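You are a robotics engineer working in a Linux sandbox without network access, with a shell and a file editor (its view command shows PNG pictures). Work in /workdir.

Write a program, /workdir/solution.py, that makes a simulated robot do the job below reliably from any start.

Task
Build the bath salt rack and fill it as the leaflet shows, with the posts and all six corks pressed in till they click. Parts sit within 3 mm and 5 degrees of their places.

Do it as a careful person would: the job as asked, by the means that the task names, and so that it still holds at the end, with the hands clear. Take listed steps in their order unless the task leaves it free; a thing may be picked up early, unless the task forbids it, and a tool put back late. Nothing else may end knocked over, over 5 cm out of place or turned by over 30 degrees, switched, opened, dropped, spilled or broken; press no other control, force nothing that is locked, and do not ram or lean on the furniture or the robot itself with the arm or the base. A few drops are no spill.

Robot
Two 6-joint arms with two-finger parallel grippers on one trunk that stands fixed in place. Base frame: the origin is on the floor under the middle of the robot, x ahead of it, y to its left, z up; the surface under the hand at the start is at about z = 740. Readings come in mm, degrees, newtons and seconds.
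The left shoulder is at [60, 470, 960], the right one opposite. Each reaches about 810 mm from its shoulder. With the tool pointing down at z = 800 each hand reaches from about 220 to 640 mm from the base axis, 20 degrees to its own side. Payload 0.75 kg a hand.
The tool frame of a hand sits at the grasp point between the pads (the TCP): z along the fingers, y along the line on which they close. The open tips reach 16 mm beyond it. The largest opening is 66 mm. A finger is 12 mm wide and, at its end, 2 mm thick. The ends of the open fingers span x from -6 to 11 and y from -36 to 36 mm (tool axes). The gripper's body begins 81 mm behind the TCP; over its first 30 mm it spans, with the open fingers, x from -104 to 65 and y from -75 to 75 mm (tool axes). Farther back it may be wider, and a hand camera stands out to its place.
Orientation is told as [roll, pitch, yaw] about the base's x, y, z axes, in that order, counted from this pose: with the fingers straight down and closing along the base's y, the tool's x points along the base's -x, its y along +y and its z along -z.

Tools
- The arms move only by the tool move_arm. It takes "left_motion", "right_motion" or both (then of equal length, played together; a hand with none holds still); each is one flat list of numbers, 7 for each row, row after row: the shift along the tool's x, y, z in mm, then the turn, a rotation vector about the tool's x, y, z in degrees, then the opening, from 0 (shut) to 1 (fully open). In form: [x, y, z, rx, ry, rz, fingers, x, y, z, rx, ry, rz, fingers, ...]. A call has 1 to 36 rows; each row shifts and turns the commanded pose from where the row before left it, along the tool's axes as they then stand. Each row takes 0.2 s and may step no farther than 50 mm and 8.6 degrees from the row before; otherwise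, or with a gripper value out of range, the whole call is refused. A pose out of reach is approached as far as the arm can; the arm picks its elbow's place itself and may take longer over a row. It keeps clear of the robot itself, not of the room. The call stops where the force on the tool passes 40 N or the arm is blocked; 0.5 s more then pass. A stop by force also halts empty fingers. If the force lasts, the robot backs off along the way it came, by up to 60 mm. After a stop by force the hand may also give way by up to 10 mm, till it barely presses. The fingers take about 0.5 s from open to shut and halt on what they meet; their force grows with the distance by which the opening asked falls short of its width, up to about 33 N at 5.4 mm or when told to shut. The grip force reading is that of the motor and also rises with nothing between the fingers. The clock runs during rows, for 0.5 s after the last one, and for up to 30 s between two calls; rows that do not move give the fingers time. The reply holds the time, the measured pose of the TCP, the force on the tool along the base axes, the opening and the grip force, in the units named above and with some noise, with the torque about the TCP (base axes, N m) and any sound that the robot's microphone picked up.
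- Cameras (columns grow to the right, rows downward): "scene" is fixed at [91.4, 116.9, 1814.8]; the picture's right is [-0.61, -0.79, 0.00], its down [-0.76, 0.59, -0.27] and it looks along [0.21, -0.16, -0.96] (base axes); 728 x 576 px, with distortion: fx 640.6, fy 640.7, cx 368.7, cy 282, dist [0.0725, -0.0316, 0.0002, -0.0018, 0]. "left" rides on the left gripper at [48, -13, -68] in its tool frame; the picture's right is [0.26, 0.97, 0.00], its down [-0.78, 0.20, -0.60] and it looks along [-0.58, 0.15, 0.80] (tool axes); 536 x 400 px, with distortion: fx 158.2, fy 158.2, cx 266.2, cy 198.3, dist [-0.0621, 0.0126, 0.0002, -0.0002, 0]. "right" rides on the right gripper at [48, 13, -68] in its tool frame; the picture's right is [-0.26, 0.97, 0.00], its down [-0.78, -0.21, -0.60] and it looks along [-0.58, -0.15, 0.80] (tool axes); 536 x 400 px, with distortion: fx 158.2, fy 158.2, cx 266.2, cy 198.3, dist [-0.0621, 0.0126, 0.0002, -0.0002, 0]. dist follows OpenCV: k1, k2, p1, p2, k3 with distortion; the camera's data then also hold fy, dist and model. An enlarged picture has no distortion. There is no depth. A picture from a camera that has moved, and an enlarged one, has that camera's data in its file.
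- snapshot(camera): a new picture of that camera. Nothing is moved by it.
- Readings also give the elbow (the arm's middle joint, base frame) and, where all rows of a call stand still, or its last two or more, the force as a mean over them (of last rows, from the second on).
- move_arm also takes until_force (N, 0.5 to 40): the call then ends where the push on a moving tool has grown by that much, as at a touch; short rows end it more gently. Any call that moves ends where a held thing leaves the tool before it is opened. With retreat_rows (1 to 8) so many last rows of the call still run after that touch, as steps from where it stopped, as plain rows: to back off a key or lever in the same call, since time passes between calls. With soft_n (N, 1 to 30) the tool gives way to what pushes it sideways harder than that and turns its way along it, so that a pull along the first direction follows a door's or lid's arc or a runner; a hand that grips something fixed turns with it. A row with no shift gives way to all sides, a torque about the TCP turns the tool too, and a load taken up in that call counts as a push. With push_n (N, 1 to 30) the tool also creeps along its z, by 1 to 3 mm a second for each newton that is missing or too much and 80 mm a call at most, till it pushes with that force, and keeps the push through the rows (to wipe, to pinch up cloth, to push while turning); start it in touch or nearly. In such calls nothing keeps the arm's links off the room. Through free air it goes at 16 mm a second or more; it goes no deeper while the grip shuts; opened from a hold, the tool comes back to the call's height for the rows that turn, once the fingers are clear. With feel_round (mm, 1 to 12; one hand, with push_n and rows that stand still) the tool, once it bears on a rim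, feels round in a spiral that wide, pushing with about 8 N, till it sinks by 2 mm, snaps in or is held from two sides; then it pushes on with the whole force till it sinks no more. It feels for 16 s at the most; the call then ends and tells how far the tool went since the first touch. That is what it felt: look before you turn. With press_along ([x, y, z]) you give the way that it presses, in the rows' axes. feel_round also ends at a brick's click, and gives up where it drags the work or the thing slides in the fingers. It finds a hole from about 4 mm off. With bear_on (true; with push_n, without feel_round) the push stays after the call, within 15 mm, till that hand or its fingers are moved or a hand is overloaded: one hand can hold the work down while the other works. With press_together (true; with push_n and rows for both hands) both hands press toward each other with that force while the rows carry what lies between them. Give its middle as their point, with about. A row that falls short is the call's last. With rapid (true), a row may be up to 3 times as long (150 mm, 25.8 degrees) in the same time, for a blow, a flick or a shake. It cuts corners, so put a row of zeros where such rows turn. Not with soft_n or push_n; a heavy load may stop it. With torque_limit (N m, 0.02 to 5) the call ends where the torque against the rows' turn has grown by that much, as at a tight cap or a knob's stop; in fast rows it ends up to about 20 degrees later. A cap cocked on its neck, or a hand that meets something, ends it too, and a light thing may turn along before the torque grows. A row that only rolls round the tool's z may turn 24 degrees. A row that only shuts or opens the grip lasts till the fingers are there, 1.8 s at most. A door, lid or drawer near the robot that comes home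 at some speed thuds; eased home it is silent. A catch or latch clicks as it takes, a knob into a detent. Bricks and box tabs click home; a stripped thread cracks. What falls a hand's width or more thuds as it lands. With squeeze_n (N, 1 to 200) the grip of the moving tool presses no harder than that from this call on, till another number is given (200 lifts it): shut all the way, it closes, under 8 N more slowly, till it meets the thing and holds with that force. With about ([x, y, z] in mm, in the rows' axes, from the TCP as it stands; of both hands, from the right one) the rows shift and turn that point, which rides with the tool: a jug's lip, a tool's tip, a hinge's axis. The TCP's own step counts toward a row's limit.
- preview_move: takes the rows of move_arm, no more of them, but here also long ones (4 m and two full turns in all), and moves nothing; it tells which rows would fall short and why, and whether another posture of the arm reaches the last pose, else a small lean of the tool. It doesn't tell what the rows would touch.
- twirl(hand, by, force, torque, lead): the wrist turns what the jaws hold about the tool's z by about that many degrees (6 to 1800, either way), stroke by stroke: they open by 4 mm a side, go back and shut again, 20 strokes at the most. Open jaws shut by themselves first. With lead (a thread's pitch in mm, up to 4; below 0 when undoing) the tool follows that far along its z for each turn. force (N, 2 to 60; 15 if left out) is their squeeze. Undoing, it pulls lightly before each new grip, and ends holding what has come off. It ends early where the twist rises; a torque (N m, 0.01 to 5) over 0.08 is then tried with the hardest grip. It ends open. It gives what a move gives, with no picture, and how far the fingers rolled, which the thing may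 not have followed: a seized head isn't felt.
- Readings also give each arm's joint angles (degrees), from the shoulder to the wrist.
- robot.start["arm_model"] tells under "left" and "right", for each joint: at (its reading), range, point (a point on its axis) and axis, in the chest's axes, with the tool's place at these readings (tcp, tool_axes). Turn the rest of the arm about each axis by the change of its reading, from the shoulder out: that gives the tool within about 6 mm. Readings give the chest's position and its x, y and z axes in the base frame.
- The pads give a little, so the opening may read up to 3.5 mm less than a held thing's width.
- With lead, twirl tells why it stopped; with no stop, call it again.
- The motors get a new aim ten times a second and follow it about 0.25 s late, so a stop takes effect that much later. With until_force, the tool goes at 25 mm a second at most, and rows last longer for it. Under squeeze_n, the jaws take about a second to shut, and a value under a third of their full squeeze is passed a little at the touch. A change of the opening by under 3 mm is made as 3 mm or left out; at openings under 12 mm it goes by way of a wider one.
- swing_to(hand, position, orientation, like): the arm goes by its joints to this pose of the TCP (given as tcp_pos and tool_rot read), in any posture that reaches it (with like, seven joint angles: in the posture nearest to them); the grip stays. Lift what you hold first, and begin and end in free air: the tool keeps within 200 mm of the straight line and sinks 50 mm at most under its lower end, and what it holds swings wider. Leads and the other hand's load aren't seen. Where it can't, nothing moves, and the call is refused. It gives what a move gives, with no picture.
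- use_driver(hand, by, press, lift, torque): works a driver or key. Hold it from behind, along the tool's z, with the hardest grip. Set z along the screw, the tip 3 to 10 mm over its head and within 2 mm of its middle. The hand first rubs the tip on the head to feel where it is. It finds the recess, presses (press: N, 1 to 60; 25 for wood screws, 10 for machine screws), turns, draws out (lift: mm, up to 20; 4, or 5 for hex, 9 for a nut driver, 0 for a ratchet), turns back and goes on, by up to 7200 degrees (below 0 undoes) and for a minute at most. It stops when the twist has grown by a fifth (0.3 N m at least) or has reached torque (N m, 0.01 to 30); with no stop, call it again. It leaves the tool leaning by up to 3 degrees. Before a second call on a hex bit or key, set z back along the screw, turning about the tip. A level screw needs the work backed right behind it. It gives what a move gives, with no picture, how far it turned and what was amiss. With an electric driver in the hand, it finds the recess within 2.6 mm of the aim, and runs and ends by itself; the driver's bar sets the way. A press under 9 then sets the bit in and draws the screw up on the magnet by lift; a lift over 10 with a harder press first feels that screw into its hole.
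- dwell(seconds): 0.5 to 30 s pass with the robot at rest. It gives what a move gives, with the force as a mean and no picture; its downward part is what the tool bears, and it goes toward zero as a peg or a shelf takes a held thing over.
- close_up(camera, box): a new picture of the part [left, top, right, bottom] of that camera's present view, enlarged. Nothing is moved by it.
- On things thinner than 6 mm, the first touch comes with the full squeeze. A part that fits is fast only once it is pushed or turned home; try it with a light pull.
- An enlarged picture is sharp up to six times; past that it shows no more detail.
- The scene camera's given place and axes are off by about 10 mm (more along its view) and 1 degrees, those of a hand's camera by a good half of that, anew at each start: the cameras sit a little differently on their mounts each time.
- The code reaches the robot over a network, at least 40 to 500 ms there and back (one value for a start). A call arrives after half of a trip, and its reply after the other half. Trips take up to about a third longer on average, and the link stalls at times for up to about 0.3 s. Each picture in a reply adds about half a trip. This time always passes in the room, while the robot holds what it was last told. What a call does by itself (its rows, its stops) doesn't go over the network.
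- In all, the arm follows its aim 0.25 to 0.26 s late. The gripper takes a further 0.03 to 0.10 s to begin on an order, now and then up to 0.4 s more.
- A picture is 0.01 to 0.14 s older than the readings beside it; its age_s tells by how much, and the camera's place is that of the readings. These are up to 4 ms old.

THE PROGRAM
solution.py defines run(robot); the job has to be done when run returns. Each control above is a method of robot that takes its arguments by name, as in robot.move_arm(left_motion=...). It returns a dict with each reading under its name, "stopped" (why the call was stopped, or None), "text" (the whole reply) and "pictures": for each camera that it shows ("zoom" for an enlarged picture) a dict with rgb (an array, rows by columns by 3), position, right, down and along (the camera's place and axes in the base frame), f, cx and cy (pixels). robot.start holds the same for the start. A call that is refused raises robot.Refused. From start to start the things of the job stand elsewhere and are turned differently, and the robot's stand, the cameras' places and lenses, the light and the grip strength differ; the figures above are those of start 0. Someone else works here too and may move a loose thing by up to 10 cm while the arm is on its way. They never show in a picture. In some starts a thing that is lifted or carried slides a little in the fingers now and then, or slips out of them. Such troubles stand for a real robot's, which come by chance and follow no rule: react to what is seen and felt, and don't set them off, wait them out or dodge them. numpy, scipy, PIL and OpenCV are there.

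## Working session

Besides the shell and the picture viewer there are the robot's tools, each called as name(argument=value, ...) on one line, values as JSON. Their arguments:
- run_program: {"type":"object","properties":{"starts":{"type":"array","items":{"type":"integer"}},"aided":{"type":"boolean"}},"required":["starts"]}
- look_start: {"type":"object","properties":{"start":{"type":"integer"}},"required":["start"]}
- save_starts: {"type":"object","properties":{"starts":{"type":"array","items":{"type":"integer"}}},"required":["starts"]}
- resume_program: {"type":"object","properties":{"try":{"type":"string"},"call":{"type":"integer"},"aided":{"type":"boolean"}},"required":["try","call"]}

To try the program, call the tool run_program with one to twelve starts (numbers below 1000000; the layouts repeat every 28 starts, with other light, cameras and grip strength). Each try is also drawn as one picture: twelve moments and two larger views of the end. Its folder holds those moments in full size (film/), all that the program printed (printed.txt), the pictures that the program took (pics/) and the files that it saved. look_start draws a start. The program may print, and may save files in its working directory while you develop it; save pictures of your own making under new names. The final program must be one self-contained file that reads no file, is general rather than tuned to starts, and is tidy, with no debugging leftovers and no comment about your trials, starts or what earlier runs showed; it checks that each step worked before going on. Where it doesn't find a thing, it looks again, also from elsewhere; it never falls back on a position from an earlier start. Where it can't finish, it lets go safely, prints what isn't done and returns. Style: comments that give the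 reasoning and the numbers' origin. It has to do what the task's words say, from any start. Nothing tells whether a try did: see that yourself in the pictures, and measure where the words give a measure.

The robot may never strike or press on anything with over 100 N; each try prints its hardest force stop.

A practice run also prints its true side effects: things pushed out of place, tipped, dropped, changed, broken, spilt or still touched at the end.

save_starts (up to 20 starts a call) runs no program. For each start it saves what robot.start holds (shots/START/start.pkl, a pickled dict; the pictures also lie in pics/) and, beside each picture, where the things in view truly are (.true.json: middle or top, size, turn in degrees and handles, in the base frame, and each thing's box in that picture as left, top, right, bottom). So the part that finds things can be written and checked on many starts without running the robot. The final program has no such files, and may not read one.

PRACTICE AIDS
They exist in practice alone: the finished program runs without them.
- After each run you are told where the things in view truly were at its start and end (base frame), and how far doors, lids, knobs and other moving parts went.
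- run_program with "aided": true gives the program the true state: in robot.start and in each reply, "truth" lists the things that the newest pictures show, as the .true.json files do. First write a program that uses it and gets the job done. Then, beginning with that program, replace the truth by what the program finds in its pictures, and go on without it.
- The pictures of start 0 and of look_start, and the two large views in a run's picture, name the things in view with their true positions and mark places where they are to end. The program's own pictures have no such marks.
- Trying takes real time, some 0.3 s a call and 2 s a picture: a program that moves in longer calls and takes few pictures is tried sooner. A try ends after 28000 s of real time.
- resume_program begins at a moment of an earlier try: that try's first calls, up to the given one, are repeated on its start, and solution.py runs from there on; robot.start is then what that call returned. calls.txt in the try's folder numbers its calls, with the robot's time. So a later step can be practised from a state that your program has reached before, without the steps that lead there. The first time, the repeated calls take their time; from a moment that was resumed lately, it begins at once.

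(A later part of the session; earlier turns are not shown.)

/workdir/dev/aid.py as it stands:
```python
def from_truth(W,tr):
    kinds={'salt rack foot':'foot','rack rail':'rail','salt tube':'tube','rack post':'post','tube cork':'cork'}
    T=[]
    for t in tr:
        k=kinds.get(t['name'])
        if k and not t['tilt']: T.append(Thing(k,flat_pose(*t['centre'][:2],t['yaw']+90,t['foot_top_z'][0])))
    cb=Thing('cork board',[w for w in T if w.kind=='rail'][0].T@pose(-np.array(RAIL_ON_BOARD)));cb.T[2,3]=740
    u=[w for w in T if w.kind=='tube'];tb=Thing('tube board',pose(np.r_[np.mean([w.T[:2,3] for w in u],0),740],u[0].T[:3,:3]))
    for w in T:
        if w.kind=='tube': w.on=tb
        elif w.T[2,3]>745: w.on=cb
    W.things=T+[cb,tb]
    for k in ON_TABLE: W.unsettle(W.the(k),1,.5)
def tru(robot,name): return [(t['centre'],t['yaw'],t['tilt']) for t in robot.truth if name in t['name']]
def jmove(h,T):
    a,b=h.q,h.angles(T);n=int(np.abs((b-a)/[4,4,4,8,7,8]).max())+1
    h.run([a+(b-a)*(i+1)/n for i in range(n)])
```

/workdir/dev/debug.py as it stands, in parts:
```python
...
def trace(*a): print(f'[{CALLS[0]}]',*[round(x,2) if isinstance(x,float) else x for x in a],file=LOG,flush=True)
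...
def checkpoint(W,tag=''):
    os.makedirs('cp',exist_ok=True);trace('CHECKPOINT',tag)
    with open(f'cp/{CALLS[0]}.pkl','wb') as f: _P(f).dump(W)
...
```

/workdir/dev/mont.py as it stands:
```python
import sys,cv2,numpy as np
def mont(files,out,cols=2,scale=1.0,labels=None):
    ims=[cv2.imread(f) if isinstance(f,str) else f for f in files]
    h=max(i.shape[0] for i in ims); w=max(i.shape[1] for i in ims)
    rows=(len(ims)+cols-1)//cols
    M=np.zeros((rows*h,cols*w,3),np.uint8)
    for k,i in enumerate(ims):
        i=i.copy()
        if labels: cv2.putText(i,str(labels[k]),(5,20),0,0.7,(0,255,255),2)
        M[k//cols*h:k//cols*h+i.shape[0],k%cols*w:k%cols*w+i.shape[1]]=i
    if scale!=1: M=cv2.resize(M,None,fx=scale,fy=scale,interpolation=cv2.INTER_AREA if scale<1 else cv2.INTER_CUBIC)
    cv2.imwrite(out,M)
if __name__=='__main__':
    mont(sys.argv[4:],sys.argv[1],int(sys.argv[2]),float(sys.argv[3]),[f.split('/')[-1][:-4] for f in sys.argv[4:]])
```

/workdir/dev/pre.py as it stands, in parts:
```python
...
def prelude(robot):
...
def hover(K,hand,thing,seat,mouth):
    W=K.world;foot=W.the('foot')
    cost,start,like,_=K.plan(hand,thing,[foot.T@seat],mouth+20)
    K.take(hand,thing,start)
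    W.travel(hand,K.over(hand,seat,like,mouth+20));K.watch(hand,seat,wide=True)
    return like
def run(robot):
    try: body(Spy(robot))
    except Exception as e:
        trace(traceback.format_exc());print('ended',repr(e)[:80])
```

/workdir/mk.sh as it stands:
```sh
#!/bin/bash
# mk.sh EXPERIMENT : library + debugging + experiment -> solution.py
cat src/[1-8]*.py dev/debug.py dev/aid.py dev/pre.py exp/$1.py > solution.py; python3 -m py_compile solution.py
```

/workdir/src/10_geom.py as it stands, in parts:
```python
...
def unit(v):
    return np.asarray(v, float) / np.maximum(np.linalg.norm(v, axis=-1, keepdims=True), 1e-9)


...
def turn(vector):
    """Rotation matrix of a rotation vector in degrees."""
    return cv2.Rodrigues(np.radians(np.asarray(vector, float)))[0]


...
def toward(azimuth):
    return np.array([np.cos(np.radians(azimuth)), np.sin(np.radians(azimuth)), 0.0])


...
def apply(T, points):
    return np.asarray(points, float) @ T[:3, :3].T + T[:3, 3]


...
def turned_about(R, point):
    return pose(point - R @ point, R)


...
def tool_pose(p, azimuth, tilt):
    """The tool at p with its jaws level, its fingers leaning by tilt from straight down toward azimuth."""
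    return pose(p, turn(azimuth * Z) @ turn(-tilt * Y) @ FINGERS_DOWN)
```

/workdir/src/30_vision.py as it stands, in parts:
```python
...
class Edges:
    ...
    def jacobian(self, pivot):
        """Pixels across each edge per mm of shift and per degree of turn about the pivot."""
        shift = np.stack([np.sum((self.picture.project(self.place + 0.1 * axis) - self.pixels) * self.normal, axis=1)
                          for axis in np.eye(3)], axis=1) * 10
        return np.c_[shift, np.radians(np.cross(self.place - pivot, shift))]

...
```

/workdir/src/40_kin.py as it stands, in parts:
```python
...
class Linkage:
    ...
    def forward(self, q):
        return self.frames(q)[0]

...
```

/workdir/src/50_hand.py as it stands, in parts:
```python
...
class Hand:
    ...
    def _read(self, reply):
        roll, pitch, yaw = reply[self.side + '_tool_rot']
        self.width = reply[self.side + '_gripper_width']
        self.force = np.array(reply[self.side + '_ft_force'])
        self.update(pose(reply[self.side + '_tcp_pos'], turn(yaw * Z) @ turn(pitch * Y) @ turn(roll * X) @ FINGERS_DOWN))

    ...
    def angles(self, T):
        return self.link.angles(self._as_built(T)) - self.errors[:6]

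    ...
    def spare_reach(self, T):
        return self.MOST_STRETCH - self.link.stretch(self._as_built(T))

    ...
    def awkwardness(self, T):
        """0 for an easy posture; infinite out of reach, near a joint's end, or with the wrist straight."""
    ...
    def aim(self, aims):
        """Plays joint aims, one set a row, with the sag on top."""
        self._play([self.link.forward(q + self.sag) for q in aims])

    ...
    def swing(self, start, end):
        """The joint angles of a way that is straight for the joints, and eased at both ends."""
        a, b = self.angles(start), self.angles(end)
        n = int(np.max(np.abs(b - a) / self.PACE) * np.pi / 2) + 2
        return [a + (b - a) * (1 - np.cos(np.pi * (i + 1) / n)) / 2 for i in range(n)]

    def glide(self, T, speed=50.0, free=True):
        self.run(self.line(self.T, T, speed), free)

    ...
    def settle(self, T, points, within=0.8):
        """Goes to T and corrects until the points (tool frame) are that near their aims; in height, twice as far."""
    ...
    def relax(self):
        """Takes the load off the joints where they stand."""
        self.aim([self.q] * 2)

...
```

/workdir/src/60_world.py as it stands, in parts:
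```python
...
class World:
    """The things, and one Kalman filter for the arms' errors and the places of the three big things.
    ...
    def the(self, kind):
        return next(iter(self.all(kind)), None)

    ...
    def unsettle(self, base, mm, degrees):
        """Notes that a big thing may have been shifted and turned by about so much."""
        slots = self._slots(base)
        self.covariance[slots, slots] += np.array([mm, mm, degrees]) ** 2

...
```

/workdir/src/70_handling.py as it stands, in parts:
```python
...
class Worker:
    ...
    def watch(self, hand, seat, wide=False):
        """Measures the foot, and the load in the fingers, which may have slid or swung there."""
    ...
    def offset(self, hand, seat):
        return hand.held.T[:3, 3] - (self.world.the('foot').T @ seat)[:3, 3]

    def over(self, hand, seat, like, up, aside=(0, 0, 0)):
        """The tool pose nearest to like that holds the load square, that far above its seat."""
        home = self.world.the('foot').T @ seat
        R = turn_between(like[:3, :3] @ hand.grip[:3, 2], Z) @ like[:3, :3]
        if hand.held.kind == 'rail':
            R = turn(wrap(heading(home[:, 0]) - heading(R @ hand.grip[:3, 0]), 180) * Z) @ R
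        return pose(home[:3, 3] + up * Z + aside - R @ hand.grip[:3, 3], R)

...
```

View /tmp/010_start24.png

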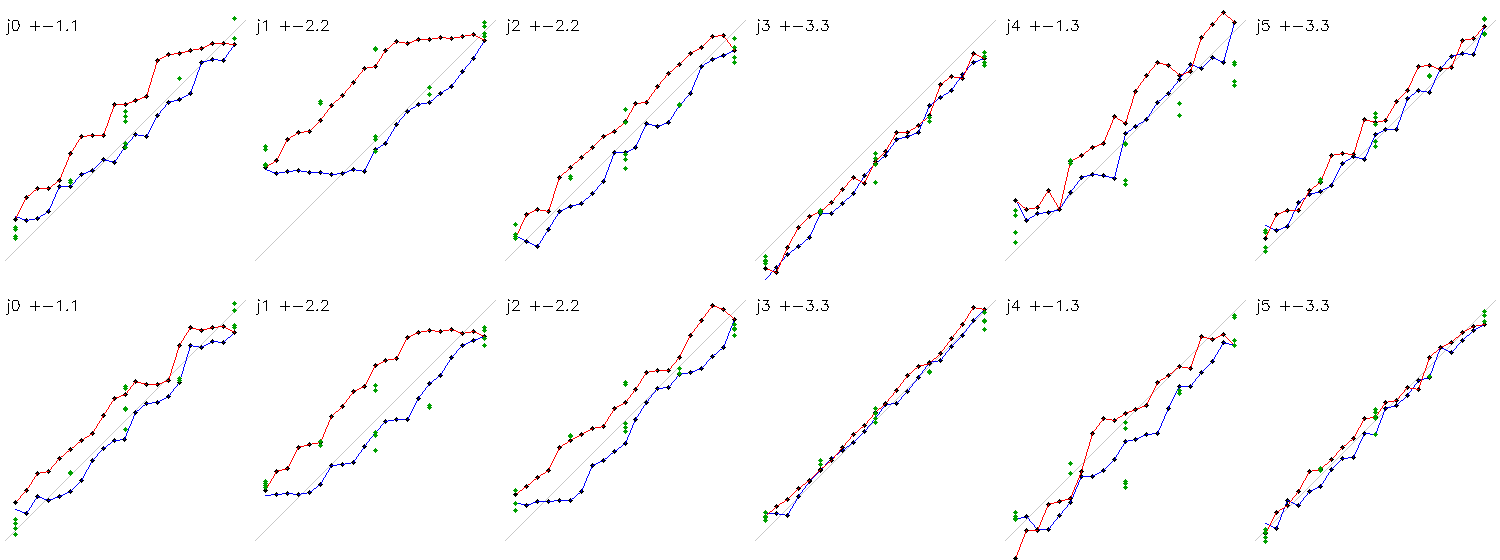

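```bash
cd /workdir && sed -n '19,26p;42,66p' runs/010_start24/log.txt | cut -c1-150
```

```text
[21] [0.8  1.6  1.6  2.4  0.96 2.4 ] [0.74 1.26 1.48 1.8  0.9  2.37] [-0.6 -0.7  2.4]
[22] [0.9  1.8  1.8  2.7  1.08 2.7 ] [0.73 1.5  1.54 2.13 0.86 2.36] [0.1 0.1 2.1]
[23] [1.  2.  2.  3.  1.2 3. ] [0.88 1.83 1.64 2.23 1.29 3.11] [-0.9 -0.5  1.3]
[24] dwell [0.88 1.82 1.91 2.25 1.12 3.11]
[25] dwell [0.86 1.84 1.94 2.33 1.16 2.96]
[26] dwell [0.87 1.88 1.95 2.35 1.21 2.96]
[27] [0.9  1.8  1.8  2.7  1.08 2.7 ] [0.88 1.93 1.92 2.37 1.41 2.79] [-1.6 -3.7 -0.7]
[28] [0.8  1.6  1.6  2.4  0.96 2.4 ] [0.88 1.89 1.91 1.69 1.27 2.74] [-2.  -3.1 -1.3]
[44] [-0.8  -1.6  -1.6  -2.4  -0.96 -2.4 ] [-0.44  0.01 -1.28 -2.94 -0.74 -1.93] [ 1.2  1.5 -4.4]
[45] [-0.9  -1.8  -1.8  -2.7  -1.08 -2.7 ] [-0.52 -0.38 -1.37 -3.66 -0.76 -2.04] [ 1.3  3.4 -2.2]
[46] [-1.  -2.  -2.  -3.  -1.2 -3. ] [-0.72 -0.51 -1.8  -3.54 -0.66 -2.72] [ 3.1  3.8 -3. ]
[47] dwell [-0.72 -0.64 -1.8  -3.64 -0.82 -2.56]
[48] dwell [-0.73 -0.68 -1.9  -3.62 -0.78 -2.58]
[49] dwell [-0.72 -0.72 -2.   -3.63 -0.73 -2.57]
[50] [0. 0. 0. 0. 0. 0.] [ 0.17 -0.21 -0.53 -1.18 -0.05  0.43] [0.  0.5 2.5]
[51] dwell [ 0.15  0.07 -0.5  -0.59  0.08  0.22]
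[52] dwell [ 0.13  0.08 -0.37 -0.57  0.04  0.2 ]
[53] dwell [ 0.09  0.14 -0.38 -0.53  0.09  0.14]
[54] [1.  2.  2.  3.  1.2 3. ] [0.93 1.89 1.42 2.3  0.83 2.9 ] [-1.   0.3  2.4]
[55] [1.  2.  2.  3.  1.2 3. ] [0.93 1.96 1.51 2.41 0.85 2.94] [-0.5  0.4  2.1]
[56] [-1.  -2.  -2.  -3.  -1.2 -3. ] [-0.82 -0.47 -1.55 -3.33 -0.83 -2.5 ] [ 1.6  1.8 -2.8]
[57] [-1.  -2.  -2.  -3.  -1.2 -3. ] [-0.8  -0.45 -1.73 -3.39 -0.77 -2.53] [ 1.5  1.1 -2.6]
[58] [0.5 1.  1.  1.5 0.6 1.5] [0.56 0.84 0.63 0.51 0.27 1.74] [0.8 0.  1.6]
[59] [0.5 1.  1.  1.5 0.6 1.5] [0.56 0.97 0.65 0.63 0.41 1.77] [-1.  -1.5  0.7]
[60] [-0.5 -1.  -1.  -1.5 -0.6 -1.5] [-0.37  0.7  -0.66 -1.93 -0.22 -1.07] [ 1.4  1.2 -3.4]
[61] [-0.5 -1.  -1.  -1.5 -0.6 -1.5] [-0.39  0.67 -0.7  -1.99 -0.26 -1.13] [ 0.6  2.3 -3.6]
[62] [1.  2.  2.  3.  1.2 3. ] [1.12 2.08 1.69 2.05 0.59 3.33] [0.4 0.6 1.6]
[63] [1.  2.  2.  3.  1.2 3. ] [1.11 2.15 1.86 2.12 0.64 3.3 ] [0.5 1.3 2.1]
[64] [0. 0. 0. 0. 0. 0.] [ 0.26  1.65  0.55 -0.5  -0.04  0.74] [ 0.6 -0.1 -4.3]
[65] [0. 0. 0. 0. 0. 0.] [ 0.22  1.68  0.31 -0.37 -0.05  0.61] [ 0.9 -0.2 -3.2]
[66] [-1.  -2.  -2.  -3.  -1.2 -3. ] [-0.9  -0.12 -1.76 -3.19 -1.02 -3.07] [ 0.5  1.3 -3.2]
[67] [-1.  -2.  -2.  -3.  -1.2 -3. ] [-0.89 -0.17 -1.8  -3.34 -1.12 -2.94] [ 1.6  1.1 -4.7]
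[68] [0. 0. 0. 0. 0. 0.] [-0.03  0.   -0.35 -0.68 -0.49 -0.04] [-0.2  0.2  2.2]
```

```bash
cd /workdir && ls runs/016_start11/pics | head -30; python3 dev/mont.py /tmp/m.png 2 1.0 runs/016_start11/v/0029_10_post.jpg runs/016_start11/v/0036_14_post.jpg
```

```text
000_left.json
000_left.png
000_right.json
000_right.png
000_scene.json
000_scene.png
002_left.json
002_left.png
003_zoom.json
003_zoom.png
004_left.json
004_left.png
008_right.json
008_right.png
009_zoom.json
009_zoom.png
010_right.json
010_right.png
015_right.json
015_right.png
029_right.json
029_right.png
033_zoom.json
033_zoom.png
037_zoom.json
037_zoom.png
043_right.json
043_right.png
044_zoom.json
044_zoom.png
```

View /tmp/m.png

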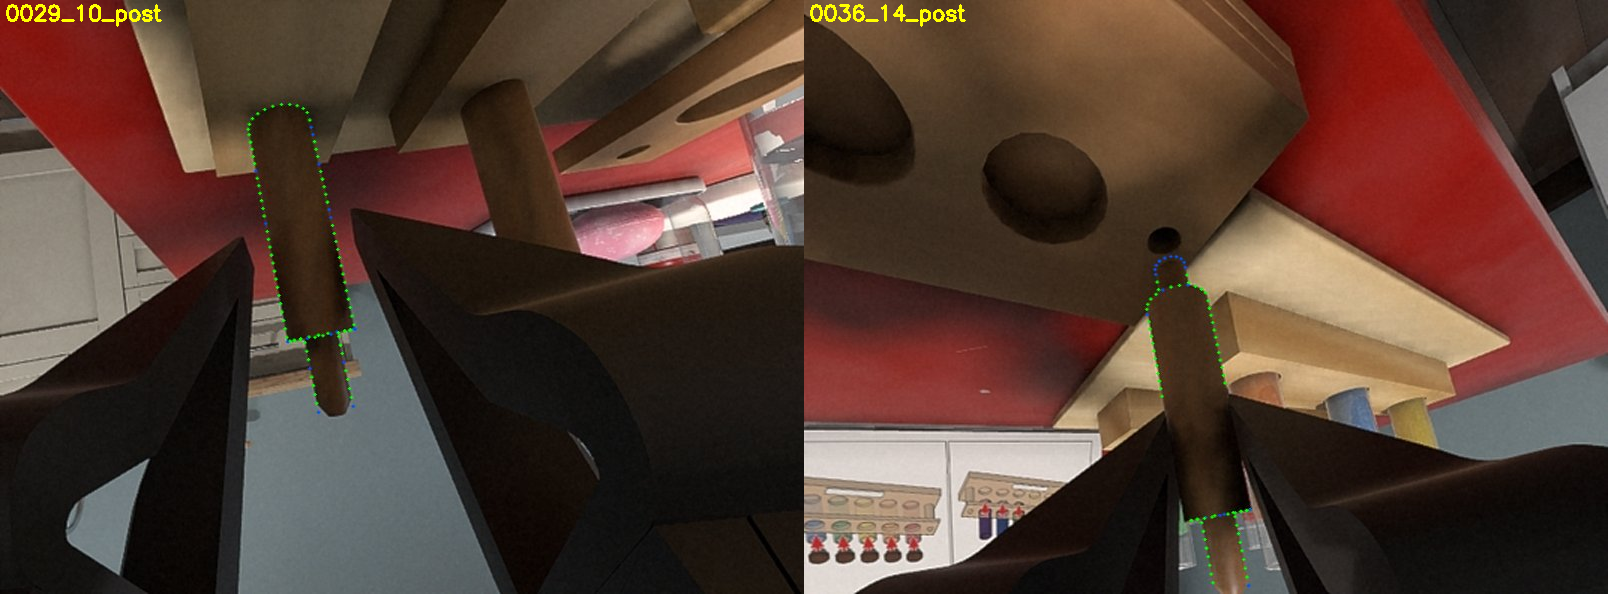

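```bash
cd /workdir && cat > exp/e14.py <<'E'
def feel(robot,h,push,r,rows=3):
    t0=robot.dwell(seconds=0.5)['time']
    rp=robot.move_arm(**{h.side+'_motion':[0,0,0,0,0,0,0]*rows},push_n=push,feel_round=r,press_along=[float(v) for v in -h.T[2,:3]])
    h._read(rp);h.command=h.reading.copy();return round(rp['time']-t0,1)
def stir(K,h,seat,like,mouth,force,radius,n=30):
    tip=h.grip[:3,3];aims=[];last=h.q;way=np.zeros(6)
    side=unit(like[:3,1]*(1,1,0));ahead=np.cross(side,Z)
    for i in range(n+4):
        s=max(0,i-4)/n;a=(i-4)*np.pi/3
        T=K.over(h,seat,like,mouth-1+max(0,4-i),radius*min(1,.3+s)*(np.cos(a)*ahead+np.sin(a)*side)*(i>=4))
        q=h.angles(T)
        give=h.link.jacobian(q,apply(h.link.forward(q),tip))[:3].T@(-force*Z*min(1,i/4))/h.STIFFNESS
        moves=np.abs(q-last)>.05;way,last=np.where(moves,np.sign(q-last),way),np.where(moves,q,last)
        w=way.copy();w[1]=1
        aims.append(q+give+w*h.FRICTION*np.array([.7,1,.7,.5,.5,.5]))
    h.aim(aims)
def body(robot):
    K,post,seat=prelude(robot);W=K.world;h=W.right
    like=hover(K,h,post,seat,11);checkpoint((K,like,seat),'hover')
    out=unit(like[:3,2]*(1,1,0));tip=h.grip[:3,3]
    for i in range(16):
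        v='ABCD'[i%4]
        h.settle(K.over(h,seat,like,11+7),h.grip[:3,3],3.0)
        K.watch(h,seat);tip=h.grip[:3,3]
        if v=='A':
            h.settle(K.over(h,seat,like,11+4,-2.5*out),tip,1.5);o0=K.offset(h,seat);t=feel(robot,h,5,4)
        if v=='B':
            T=K.over(h,seat,like,11+4,-2.5*out);T=turned_about(turn(6*np.cross(Z,out)),apply(T,tip))@T
            h.settle(T,tip,1.5);o0=K.offset(h,seat);t=feel(robot,h,5,4)
        if v in 'CD':
            h.settle(K.over(h,seat,like,11+4),tip,1.5);o0=K.offset(h,seat);t=0;stir(K,h,seat,like,11,(2,4)[v=='D'],2.5)
        o=K.offset(h,seat);trace('TRY',v,o0,o,t,'IN' if o[2]<8.5 else 'out',h.force)
        if 'snap' in h.heard: break
        W.unsettle(W.the('foot'),2,1)
        h.relax()
        h.glide(K.over(h,seat,like,11+12,o*(1,1,0)),30,free=False)
        K.watch(h,seat)
E
./mk.sh e14
```

```text
(no output)
```

run_program(starts=[24,11,25,6], aided=true)

```text
start 24: the program ran to its end; ended at 132 s after 63 calls; force stops 0; side effects: salt post0 is still touched; picture: runs/018_start24/film.png
truly, at the start (base frame, mm): salt rack foot middle [540.0, -60.0, 750.0], turned -90.0 degrees; rack rail middle [587.0, -355.0, 764.0], turned -90.0 degrees; salt tube middle [565.0, 218.0, 802.0], turned -90.0 degrees; salt tube middle [475.0, 138.0, 802.0], turned -90.0 degrees; salt tube middle [475.0, 298.0, 802.0], turned -90.0 degrees; salt tube middle [565.0, 138.0, 802.0], turned -90.0 degrees; salt tube middle [475.0, 218.0, 802.0], turned -90.0 degrees; salt tube middle [565.0, 298.0, 802.0], turned -90.0 degrees; rack post middle [450.0, -445.0, 792.0], turned -90.0 degrees; rack post middle [510.0, -445.0, 792.0], turned -90.0 degrees; tube cork middle [480.0,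 -253.0, 762.0], turned -120.0 degrees; tube cork middle [406.0, -315.0, 752.0], turned 88.0 degrees; tube cork middle [450.0, -375.0, 762.0], turned -90.0 degrees; tube cork middle [409.0, -197.0, 752.0], turned 146.0 degrees; tube cork middle [510.0, -315.0, 762.0], turned -90.0 degrees; tube cork middle [510.0, -375.0, 762.0], turned -90.0 degrees
truly, at the end (base frame, mm): salt rack foot middle [429.0, -47.0, 765.0], turned -90.0 degrees; rack rail middle [587.0, -355.0, 764.0], turned -90.0 degrees; salt tube middle [565.0, 218.0, 802.0], turned -90.0 degrees; salt tube middle [475.0, 138.0, 802.0], turned -90.0 degrees; salt tube middle [475.0, 298.0, 802.0], turned -90.0 degrees; salt tube middle [565.0, 138.0, 802.0], turned -90.0 degrees; salt tube middle [475.0, 218.0, 802.0], turned -90.0 degrees; salt tube middle [565.0, 298.0, 802.0], turned -90.0 degrees; rack post middle [429.0, 71.0, 823.0], turned 29.0 degrees; rack post middle [509.0, -445.0, 792.0], turned -90.0 degrees; tube cork middle [480.0, -253.0, 762.0], turned -120.0 degrees; tube cork middle [406.0, -315.0, 752.0], turned 88.0 degrees; tube cork middle [449.0, -374.0, 762.0], turned -90.0 degrees; tube cork middle [407.0, -199.0, 752.0], turned 155.0 degrees; tube cork middle [510.0, -315.0, 762.0], turned -90.0 degrees; tube cork middle [509.0, -375.0, 762.0], turned -90.0 degrees
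ended Trouble('the foot is not where it was')

start 11: the program ran to its end; ended at 241 s after 97 calls; force stops 0; side effects: salt post0 is still touched; picture: runs/018_start11/film.png
truly, at the start (base frame, mm): salt rack foot middle [537.0, -9.0, 750.0], turned -81.0 degrees; rack rail middle [587.0, -305.0, 764.0], turned -90.0 degrees; salt tube middle [565.0, 285.0, 802.0], turned -90.0 degrees; salt tube middle [475.0, 205.0, 802.0], turned -90.0 degrees; salt tube middle [475.0, 365.0, 802.0], turned -90.0 degrees; salt tube middle [565.0, 205.0, 802.0], turned -90.0 degrees; salt tube middle [475.0, 285.0, 802.0], turned -90.0 degrees; salt tube middle [565.0, 365.0, 802.0], turned -90.0 degrees; rack post middle [450.0, -395.0, 792.0], turned -90.0 degrees; rack post middle [510.0, -395.0, 792.0], turned -90.0 degrees; tube cork middle [444.0, -137.0, 752.0], turned 104.0 degrees; tube cork middle [404.0, -265.0, 752.0], turned -81.0 degrees; tube cork middle [450.0, -325.0, 762.0], turned -90.0 degrees; tube cork middle [510.0, -205.0, 762.0], turned -90.0 degrees; tube cork middle [510.0, -265.0, 762.0], turned -90.0 degrees; tube cork middle [510.0, -325.0, 762.0], turned -90.0 degrees
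truly, at the end (base frame, mm): salt rack foot middle [423.0, 1.0, 750.0], turned -87.0 degrees; rack rail middle [586.0, -305.0, 764.0], turned -90.0 degrees; salt tube middle [565.0, 285.0, 802.0], turned -90.0 degrees; salt tube middle [475.0, 205.0, 802.0], turned -90.0 degrees; salt tube middle [475.0, 365.0, 802.0], turned -90.0 degrees; salt tube middle [565.0, 205.0, 802.0], turned -90.0 degrees; salt tube middle [475.0, 285.0, 802.0], turned -90.0 degrees; salt tube middle [565.0, 365.0, 802.0], turned -90.0 degrees; rack post middle [417.0, 117.0, 803.0], turned 44.0 degrees; rack post middle [509.0, -395.0, 792.0], turned -90.0 degrees; tube cork middle [395.0, -145.0, 752.0], turned 168.0 degrees; tube cork middle [404.0, -265.0, 752.0], turned -81.0 degrees; tube cork middle [449.0, -325.0, 762.0], turned -90.0 degrees; tube cork middle [510.0, -205.0, 762.0], turned -90.0 degrees; tube cork middle [509.0, -265.0, 762.0], turned -90.0 degrees; tube cork middle [509.0, -325.0, 762.0], turned -90.0 degrees
ended Trouble('the foot is not where it was')

start 25: the program ran to its end; ended at 268 s after 109 calls; force stops 0; side effects: salt post0 is still touched; picture: runs/018_start25/film.png
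truly, at the start (base frame, mm): salt rack foot middle [544.0, -52.0, 750.0], turned -100.0 degrees; rack rail middle [587.0, -355.0, 764.0], turned -90.0 degrees; salt tube middle [553.0, 237.0, 802.0], turned -87.0 degrees; salt tube middle [467.0, 153.0, 802.0], turned -87.0 degrees; salt tube middle [460.0, 313.0, 802.0], turned -87.0 degrees; salt tube middle [557.0, 157.0, 802.0], turned -87.0 degrees; salt tube middle [463.0, 233.0, 802.0], turned -87.0 degrees; salt tube middle [550.0, 317.0, 802.0], turned -87.0 degrees; rack post middle [450.0, -445.0, 792.0], turned -90.0 degrees; rack post middle [510.0, -445.0, 792.0], turned -90.0 degrees; tube cork middle [450.0, -255.0, 762.0], turned -90.0 degrees; tube cork middle [410.0, -406.0, 752.0], turned 135.0 degrees; tube cork middle [510.0, -254.0, 762.0], turned -11.0 degrees; tube cork middle [423.0, -199.0, 752.0], turned -34.0 degrees; tube cork middle [404.0, -320.0, 752.0], turned -110.0 degrees; tube cork middle [510.0, -375.0, 762.0], turned -90.0 degrees
truly, at the end (base frame, mm): salt rack foot middle [414.0, -58.0, 750.0], turned -86.0 degrees; rack rail middle [587.0, -355.0, 764.0], turned -90.0 degrees; salt tube middle [553.0, 237.0, 802.0], turned -87.0 degrees; salt tube middle [467.0, 153.0, 802.0], turned -87.0 degrees; salt tube middle [460.0, 313.0, 802.0], turned -87.0 degrees; salt tube middle [557.0, 157.0, 802.0], turned -87.0 degrees; salt tube middle [463.0, 233.0, 802.0], turned -87.0 degrees; salt tube middle [550.0, 317.0, 802.0], turned -87.0 degrees; rack post middle [404.0, 64.0, 809.0], turned -90.0 degrees; rack post middle [510.0, -445.0, 792.0], turned -90.0 degrees; tube cork middle [450.0, -255.0, 762.0], turned -90.0 degrees; tube cork middle [410.0, -406.0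, 752.0], turned 135.0 degrees; tube cork middle [510.0, -254.0, 762.0], turned -11.0 degrees; tube cork middle [423.0, -205.0, 752.0], turned -38.0 degrees; tube cork middle [404.0, -320.0, 752.0], turned -110.0 degrees; tube cork middle [510.0, -375.0, 762.0], turned -90.0 degrees
ended Trouble('the foot is not where it was')

start 6: the program ran to its end; ended at 201 s after 89 calls; force stops 0; side effects: salt post0 is still touched; picture: runs/018_start6/film.png
truly, at the start (base frame, mm): salt rack foot middle [370.0, -94.0, 750.0], turned -115.0 degrees; rack rail middle [435.0, -413.0, 764.0], turned -90.0 degrees; salt tube middle [404.0, 193.0, 802.0], turned -90.0 degrees; salt tube middle [314.0, 113.0, 802.0], turned -90.0 degrees; salt tube middle [314.0, 273.0, 802.0], turned -90.0 degrees; salt tube middle [314.0, 193.0, 802.0], turned -90.0 degrees; salt tube middle [404.0, 273.0, 802.0], turned -90.0 degrees; rack post middle [298.0, -504.0, 792.0], turned -90.0 degrees; rack post middle [358.0, -504.0, 792.0], turned -90.0 degrees; tube cork middle [297.0, -314.0, 762.0], turned -90.0 degrees; tube cork middle [297.0, -374.0, 762.0], turned -90.0 degrees; tube cork middle [254.0, -469.0, 752.0], turned 58.0 degrees; tube cork middle [357.0, -314.0, 762.0], turned -90.0 degrees; tube cork middle [357.0, -374.0, 762.0], turned -90.0 degrees; tube cork middle [358.0, -434.0, 762.0], turned -90.0 degrees; cork and rail board middle [368.0, -414.0, 751.0], turned -90.0 degrees
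truly, at the end (base frame, mm): salt rack foot middle [280.0, -96.0, 750.0], turned -90.0 degrees; rack rail middle [435.0, -413.0, 764.0], turned -89.0 degrees; salt tube middle [404.0, 193.0, 802.0], turned -90.0 degrees; salt tube middle [314.0, 113.0, 802.0], turned -90.0 degrees; salt tube middle [314.0, 273.0, 802.0], turned -90.0 degrees; salt tube middle [404.0, 113.0, 802.0], turned -90.0 degrees; salt tube middle [314.0, 193.0, 802.0], turned -90.0 degrees; salt tube middle [404.0, 273.0, 802.0], turned -90.0 degrees; rack post middle [284.0, 18.0, 807.0], turned 17.0 degrees; rack post middle [359.0, -504.0, 792.0], turned -89.0 degrees; tube cork middle [297.0, -374.0, 762.0], turned -89.0 degrees; tube cork middle [254.0, -469.0, 752.0], turned 58.0 degrees; tube cork middle [357.0, -314.0, 762.0], turned -89.0 degrees; tube cork middle [357.0, -374.0, 762.0], turned -89.0 degrees; tube cork middle [358.0, -434.0, 762.0], turned -89.0 degrees; salt tube board middle [359.0, 193.0, 757.0], turned -90.0 degrees
ended Trouble('the foot is not where it was')
```

```bash
cd /workdir && for s in 24 11 25 6; do echo == $s; grep "plan post" runs/018_start$s/log.txt | cut -c1-150; sed -n '/CHECKPOINT hover/,$p' runs/018_start$s/log.txt | grep  "TRY\|Trouble\|snap\|gives up\|gave up:" | cut -c1-130;  grep " at \[" runs/018_start$s/log.txt | sed 's/.*grip//' | awk 'NR%4==0' | tr '\n' ' '; done
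```

```text
== 24
[27] plan post right 0.31 25.0 -60.12 44.84 [ 16.   21.  119.4 -38.6  37.5 106.4] [57.7 56.2 51.5 -6.3 45.4 16. ]
[48] TRY A [-2.8 -2.  12.1] [ 2.7  3.5 -1.2] 19.2 IN [ -6.8 -12.7  10.6]
[60] TRY B [-1.4 -1.8 13.3] [1.6 1.  1.9] 5.3 IN [5.6 9.2 4.5]
    raise Trouble('the foot is not where it was')
<run_path>.Trouble: the foot is not where it was
 [ 0.2  0.1 45. ] == 11
[24] plan post right 1.79 40.0 -75.02 59.96 [ 28.6  32.1 106.2 -42.6  62.  131.4] [57.1 59.9 49.8  5.7 30.3 -6.5]
[42] TRY A [-0.5 -1.3 15.3] [4.7 7.4 9.1] 18.9 out [ 8.8 12.4  5.6]
[54] TRY B [-0.9 -1.6 14.6] [2.1 2.9 1.2] 4.0 IN [-3.6 -6.4  3.3]
[63] TRY C [-0.  -0.4 13.6] [-2.7 -3.1  2.6] 0 IN [ -9.  -12.6   2.3]
[68] TRY D [-1.2 -0.6 14.3] [-3.1 -3.5  1.2] 0 IN [-5.3 -7.1  4.8]
[79] TRY A [-2.  -1.1 16.6] [ 0.4  2.  -0.1] 19.4 IN [ -5.9 -10.8  10.6]
[93] TRY B [-0.4 -1.6 15.8] [-0.3 -1.8 -0.1] 18.7 IN [-2.7 -5.1  9.8]
    raise Trouble('the foot is not where it was')
<run_path>.Trouble: the foot is not where it was
 [-0.5  2.4 44.5]  [-0.5  2.6 44. ]  [-0.4  2.3 42. ] == 25
[25] plan post right 0.29 25.0 59.96 45.34 [  -8.7   20.4  121.1   43.1   34.7 -100.6] [57.8 58.3 47.8 -5.4 48.  17.4]
[47] TRY A [-3.2 -0.1 16.6] [0.2 5.6 7.1] 18.7 IN [-6.9 -9.2  5.5]
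[61] TRY B [-1.4 -1.5 15.6] [ 0.3 -0.2  1.3] 3.3 IN [-4.4 -5.4 -0.5]
[72] TRY C [-0.5 -0.4 13.4] [-2.8 -4.2  2.1] 0 IN [ -8.1 -11.1   0.1]
[80] TRY D [-0.1 -0.4 16.5] [-5.  -4.8  0.9] 0 IN [ -8.2 -11.4   3.1]
[92] TRY A [-0.6 -1.5 14.5] [-1.2 -0.1  1.1] 4.9 IN [-4.  -5.8  1.2]
[102] TRY B [-3.4 -4.8 11. ] [-1.5 -0.2 -1.9] 19.1 IN [-6.  -9.3 10.9]
    raise Trouble('the foot is not where it was')
<run_path>.Trouble: the foot is not where it was
 [ 0.2  0.6 42.8]  [ 0.3  0.6 42.6]  [ 0.3  0.6 41.9] == 6
[29] plan post right 0.26 20.0 -89.43 1.07 [  6.8   6.3 143.7 -31.4  37.4 126. ] [ 73.   45.8  70.9 -19.6  58.9  84. ]
[46] TRY A [-3.2  0.2 13.8] [-9.6 12.1 10.5] 13.0 out [-0.5 -3.7  8.2]
[58] TRY B [-1.9  0.4 14.2] [-0.3  2.3 10.8] 17.9 out [ -1.8 -12.    6. ]
[66] TRY C [-0.3 -0.3 17.8] [-3.7 -1.5  5. ] 0 IN [-0.7 -1.3 -0.8]
[75] TRY D [ 0.2  0.1 14.3] [-4.  -1.8  2.6] 0 IN [-0.1  3.5  3.7]
[82] TRY A [-1.6  0.  15. ] [ 0.3 -4.4  2.1] 10.2 IN [1.3 7.1 4.7]
    raise Trouble('the foot is not where it was')
<run_path>.Trouble: the foot is not where it was
 [-0.3 -0.  44.2]  [-0.4 -0.4 42.7] 
```

```bash
cd /workdir
cat > exp/e15.py <<'E'
def body(robot):
    W=World(robot);rec=[];rng=np.random.default_rng(3)
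    for h in W.hands: h.run(h.swing(h.T,tool_pose([260,h.sign*500,1040],0,0)),free=False)
    for h in W.hands:
        Ts=[]
        while len(Ts)<13:
            r,az=rng.uniform(330,760),rng.uniform(0,60);p=h.link.shoulder+r*toward(-h.sign*az);p[2]=rng.uniform(930,1000)
            T=tool_pose(p,-h.sign*az+rng.uniform(-60,60),rng.uniform(0,55))
            if h.awkwardness(T)<1.5 and h.spare_reach(T)>12 and p[0]<520: Ts.append(T)
        for T in [Ts[0]]+sorted(Ts[1:],key=lambda T:T[1,3])+[Ts[0]]:
            h.run(h.swing(h.T,T),free=False);q=h.angles(T);s=np.array([1,-1,1,1,1,1])
            for sg in (1,-1):
                h.aim([q-sg*s*a for a in (1.5,3,3,2,1,0,0,0)]);rec.append((h.side,q,sg*s,h.q-q,h.force))
        h.run(h.swing(h.T,tool_pose([260,h.sign*500,1040],0,0)),free=False)
    pickle.dump((rec,{h.side:(h.link.shoulder,h.link.upper,h.link.fore,h.link.hand) for h in W.hands}),open('rec.pkl','wb'))
E
./mk.sh e15
```

```text
(no output)
```

run_program(starts=[24,11,25,8], aided=true)

```text
start 24: the program ran to its end; ended at 243 s after 88 calls; force stops 0; side effects: none; picture: runs/019_start24/film.png
truly, at the start (base frame, mm): salt rack foot middle [540.0, -60.0, 750.0], turned -90.0 degrees; rack rail middle [587.0, -355.0, 764.0], turned -90.0 degrees; salt tube middle [565.0, 218.0, 802.0], turned -90.0 degrees; salt tube middle [475.0, 138.0, 802.0], turned -90.0 degrees; salt tube middle [475.0, 298.0, 802.0], turned -90.0 degrees; salt tube middle [565.0, 138.0, 802.0], turned -90.0 degrees; salt tube middle [475.0, 218.0, 802.0], turned -90.0 degrees; salt tube middle [565.0, 298.0, 802.0], turned -90.0 degrees; rack post middle [450.0, -445.0, 792.0], turned -90.0 degrees; rack post middle [510.0, -445.0,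 792.0], turned -90.0 degrees; tube cork middle [480.0, -253.0, 762.0], turned -120.0 degrees; tube cork middle [406.0, -315.0, 752.0], turned 88.0 degrees; tube cork middle [450.0, -375.0, 762.0], turned -90.0 degrees; tube cork middle [409.0, -197.0, 752.0], turned 146.0 degrees; tube cork middle [510.0, -315.0, 762.0], turned -90.0 degrees; tube cork middle [510.0, -375.0, 762.0], turned -90.0 degrees
truly, at the end (base frame, mm): salt rack foot middle [540.0, -60.0, 750.0], turned -90.0 degrees; rack rail middle [587.0, -355.0, 764.0], turned -90.0 degrees; salt tube middle [565.0, 218.0, 802.0], turned -90.0 degrees; salt tube middle [475.0, 138.0, 802.0], turned -90.0 degrees; salt tube middle [475.0, 298.0, 802.0], turned -90.0 degrees; salt tube middle [565.0, 138.0, 802.0], turned -90.0 degrees; salt tube middle [475.0, 218.0, 802.0], turned -90.0 degrees; salt tube middle [565.0, 298.0, 802.0], turned -90.0 degrees; rack post middle [450.0, -445.0, 792.0], turned -90.0 degrees; rack post middle [510.0, -445.0, 792.0], turned -90.0 degrees; tube cork middle [480.0, -253.0, 762.0], turned -120.0 degrees; tube cork middle [406.0, -315.0, 752.0], turned 88.0 degrees; tube cork middle [450.0, -375.0, 762.0], turned -90.0 degrees; tube cork middle [409.0, -197.0, 752.0], turned 146.0 degrees; tube cork middle [510.0, -315.0, 762.0], turned -90.0 degrees; tube cork middle [510.0, -375.0, 762.0], turned -90.0 degrees

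start 11: the program ran to its end; ended at 258 s after 88 calls; force stops 0; side effects: none; picture: runs/019_start11/film.png
truly, at the start (base frame, mm): salt rack foot middle [537.0, -9.0, 750.0], turned -81.0 degrees; rack rail middle [587.0, -305.0, 764.0], turned -90.0 degrees; salt tube middle [565.0, 285.0, 802.0], turned -90.0 degrees; salt tube middle [475.0, 205.0, 802.0], turned -90.0 degrees; salt tube middle [475.0, 365.0, 802.0], turned -90.0 degrees; salt tube middle [565.0, 205.0, 802.0], turned -90.0 degrees; salt tube middle [475.0, 285.0, 802.0], turned -90.0 degrees; salt tube middle [565.0, 365.0, 802.0], turned -90.0 degrees; rack post middle [450.0, -395.0, 792.0], turned -90.0 degrees; rack post middle [510.0, -395.0, 792.0], turned -90.0 degrees; tube cork middle [444.0, -137.0, 752.0], turned 104.0 degrees; tube cork middle [404.0, -265.0, 752.0], turned -81.0 degrees; tube cork middle [450.0, -325.0, 762.0], turned -90.0 degrees; tube cork middle [510.0, -205.0, 762.0], turned -90.0 degrees; tube cork middle [510.0, -265.0, 762.0], turned -90.0 degrees; tube cork middle [510.0, -325.0, 762.0], turned -90.0 degrees
truly, at the end (base frame, mm): salt rack foot middle [537.0, -9.0, 750.0], turned -81.0 degrees; rack rail middle [587.0, -305.0, 764.0], turned -90.0 degrees; salt tube middle [565.0, 285.0, 802.0], turned -90.0 degrees; salt tube middle [475.0, 205.0, 802.0], turned -90.0 degrees; salt tube middle [475.0, 365.0, 802.0], turned -90.0 degrees; salt tube middle [565.0, 205.0, 802.0], turned -90.0 degrees; salt tube middle [475.0, 285.0, 802.0], turned -90.0 degrees; salt tube middle [565.0, 365.0, 802.0], turned -90.0 degrees; rack post middle [450.0, -395.0, 792.0], turned -90.0 degrees; rack post middle [510.0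, -395.0, 792.0], turned -90.0 degrees; tube cork middle [444.0, -137.0, 752.0], turned 104.0 degrees; tube cork middle [404.0, -265.0, 752.0], turned -81.0 degrees; tube cork middle [450.0, -325.0, 762.0], turned -90.0 degrees; tube cork middle [510.0, -205.0, 762.0], turned -90.0 degrees; tube cork middle [510.0, -265.0, 762.0], turned -90.0 degrees; tube cork middle [510.0, -325.0, 762.0], turned -90.0 degrees

start 25: the program ran to its end; ended at 268 s after 88 calls; force stops 0; side effects: none; picture: runs/019_start25/film.png
truly, at the start (base frame, mm): salt rack foot middle [544.0, -52.0, 750.0], turned -100.0 degrees; rack rail middle [587.0, -355.0, 764.0], turned -90.0 degrees; salt tube middle [553.0, 237.0, 802.0], turned -87.0 degrees; salt tube middle [467.0, 153.0, 802.0], turned -87.0 degrees; salt tube middle [460.0, 313.0, 802.0], turned -87.0 degrees; salt tube middle [557.0, 157.0, 802.0], turned -87.0 degrees; salt tube middle [463.0, 233.0, 802.0], turned -87.0 degrees; salt tube middle [550.0, 317.0, 802.0], turned -87.0 degrees; rack post middle [450.0, -445.0, 792.0], turned -90.0 degrees; rack post middle [510.0, -445.0, 792.0], turned -90.0 degrees; tube cork middle [450.0, -255.0, 762.0], turned -90.0 degrees; tube cork middle [410.0, -406.0, 752.0], turned 135.0 degrees; tube cork middle [510.0, -254.0, 762.0], turned -11.0 degrees; tube cork middle [423.0, -199.0, 752.0], turned -34.0 degrees; tube cork middle [404.0, -320.0, 752.0], turned -110.0 degrees; tube cork middle [510.0, -375.0, 762.0], turned -90.0 degrees
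truly, at the end (base frame, mm): salt rack foot middle [544.0, -52.0, 750.0], turned -100.0 degrees; rack rail middle [587.0, -355.0, 764.0], turned -90.0 degrees; salt tube middle [553.0, 237.0, 802.0], turned -87.0 degrees; salt tube middle [467.0, 153.0, 802.0], turned -87.0 degrees; salt tube middle [460.0, 313.0, 802.0], turned -87.0 degrees; salt tube middle [557.0, 157.0, 802.0], turned -87.0 degrees; salt tube middle [463.0, 233.0, 802.0], turned -87.0 degrees; salt tube middle [550.0, 317.0, 802.0], turned -87.0 degrees; rack post middle [450.0, -445.0, 792.0], turned -90.0 degrees; rack post middle [510.0, -445.0, 792.0], turned -90.0 degrees; tube cork middle [450.0, -255.0, 762.0], turned -90.0 degrees; tube cork middle [410.0, -406.0, 752.0], turned 135.0 degrees; tube cork middle [510.0, -254.0, 762.0], turned -11.0 degrees; tube cork middle [423.0, -199.0, 752.0], turned -34.0 degrees; tube cork middle [404.0, -320.0, 752.0], turned -110.0 degrees; tube cork middle [510.0, -375.0, 762.0], turned -90.0 degrees

start 8: the program ran to its end; ended at 271 s after 88 calls; force stops 0; side effects: none; picture: runs/019_start8/film.png
truly, at the start (base frame, mm): salt rack foot middle [549.0, -40.0, 750.0], turned -88.0 degrees; rack rail middle [587.0, -355.0, 764.0], turned -90.0 degrees; salt tube middle [558.0, 246.0, 802.0], turned -89.0 degrees; salt tube middle [470.0, 164.0, 802.0], turned -89.0 degrees; salt tube middle [466.0, 324.0, 802.0], turned -89.0 degrees; salt tube middle [560.0, 166.0, 802.0], turned -89.0 degrees; salt tube middle [468.0, 244.0, 802.0], turned -89.0 degrees; salt tube middle [556.0, 326.0, 802.0], turned -89.0 degrees; rack post middle [450.0, -445.0, 792.0], turned -90.0 degrees; rack post middle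 [510.0, -445.0, 792.0], turned -90.0 degrees; tube cork middle [409.0, -284.0, 752.0], turned -55.0 degrees; tube cork middle [407.0, -438.0, 752.0], turned -108.0 degrees; tube cork middle [414.0, -191.0, 752.0], turned -112.0 degrees; tube cork middle [510.0, -255.0, 762.0], turned -90.0 degrees; tube cork middle [636.0, -330.0, 752.0], turned 175.0 degrees; tube cork middle [554.0, -406.0, 760.0], turned 90.0 degrees
truly, at the end (base frame, mm): salt rack foot middle [549.0, -40.0, 750.0], turned -88.0 degrees; rack rail middle [587.0, -355.0, 764.0], turned -90.0 degrees; salt tube middle [558.0, 246.0, 802.0], turned -89.0 degrees; salt tube middle [470.0, 164.0, 802.0], turned -89.0 degrees; salt tube middle [466.0, 324.0, 802.0], turned -89.0 degrees; salt tube middle [560.0, 166.0, 802.0], turned -89.0 degrees; salt tube middle [468.0, 244.0, 802.0], turned -89.0 degrees; salt tube middle [556.0, 326.0, 802.0], turned -89.0 degrees; rack post middle [450.0, -445.0, 792.0], turned -90.0 degrees; rack post middle [510.0, -445.0, 792.0], turned -90.0 degrees; tube cork middle [409.0, -284.0, 752.0], turned -55.0 degrees; tube cork middle [407.0, -438.0, 752.0], turned -108.0 degrees; tube cork middle [414.0, -191.0, 752.0], turned -112.0 degrees; tube cork middle [510.0, -255.0, 762.0], turned -90.0 degrees; tube cork middle [636.0, -330.0, 752.0], turned 175.0 degrees; tube cork middle [554.0, -406.0, 760.0], turned 90.0 degrees
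```

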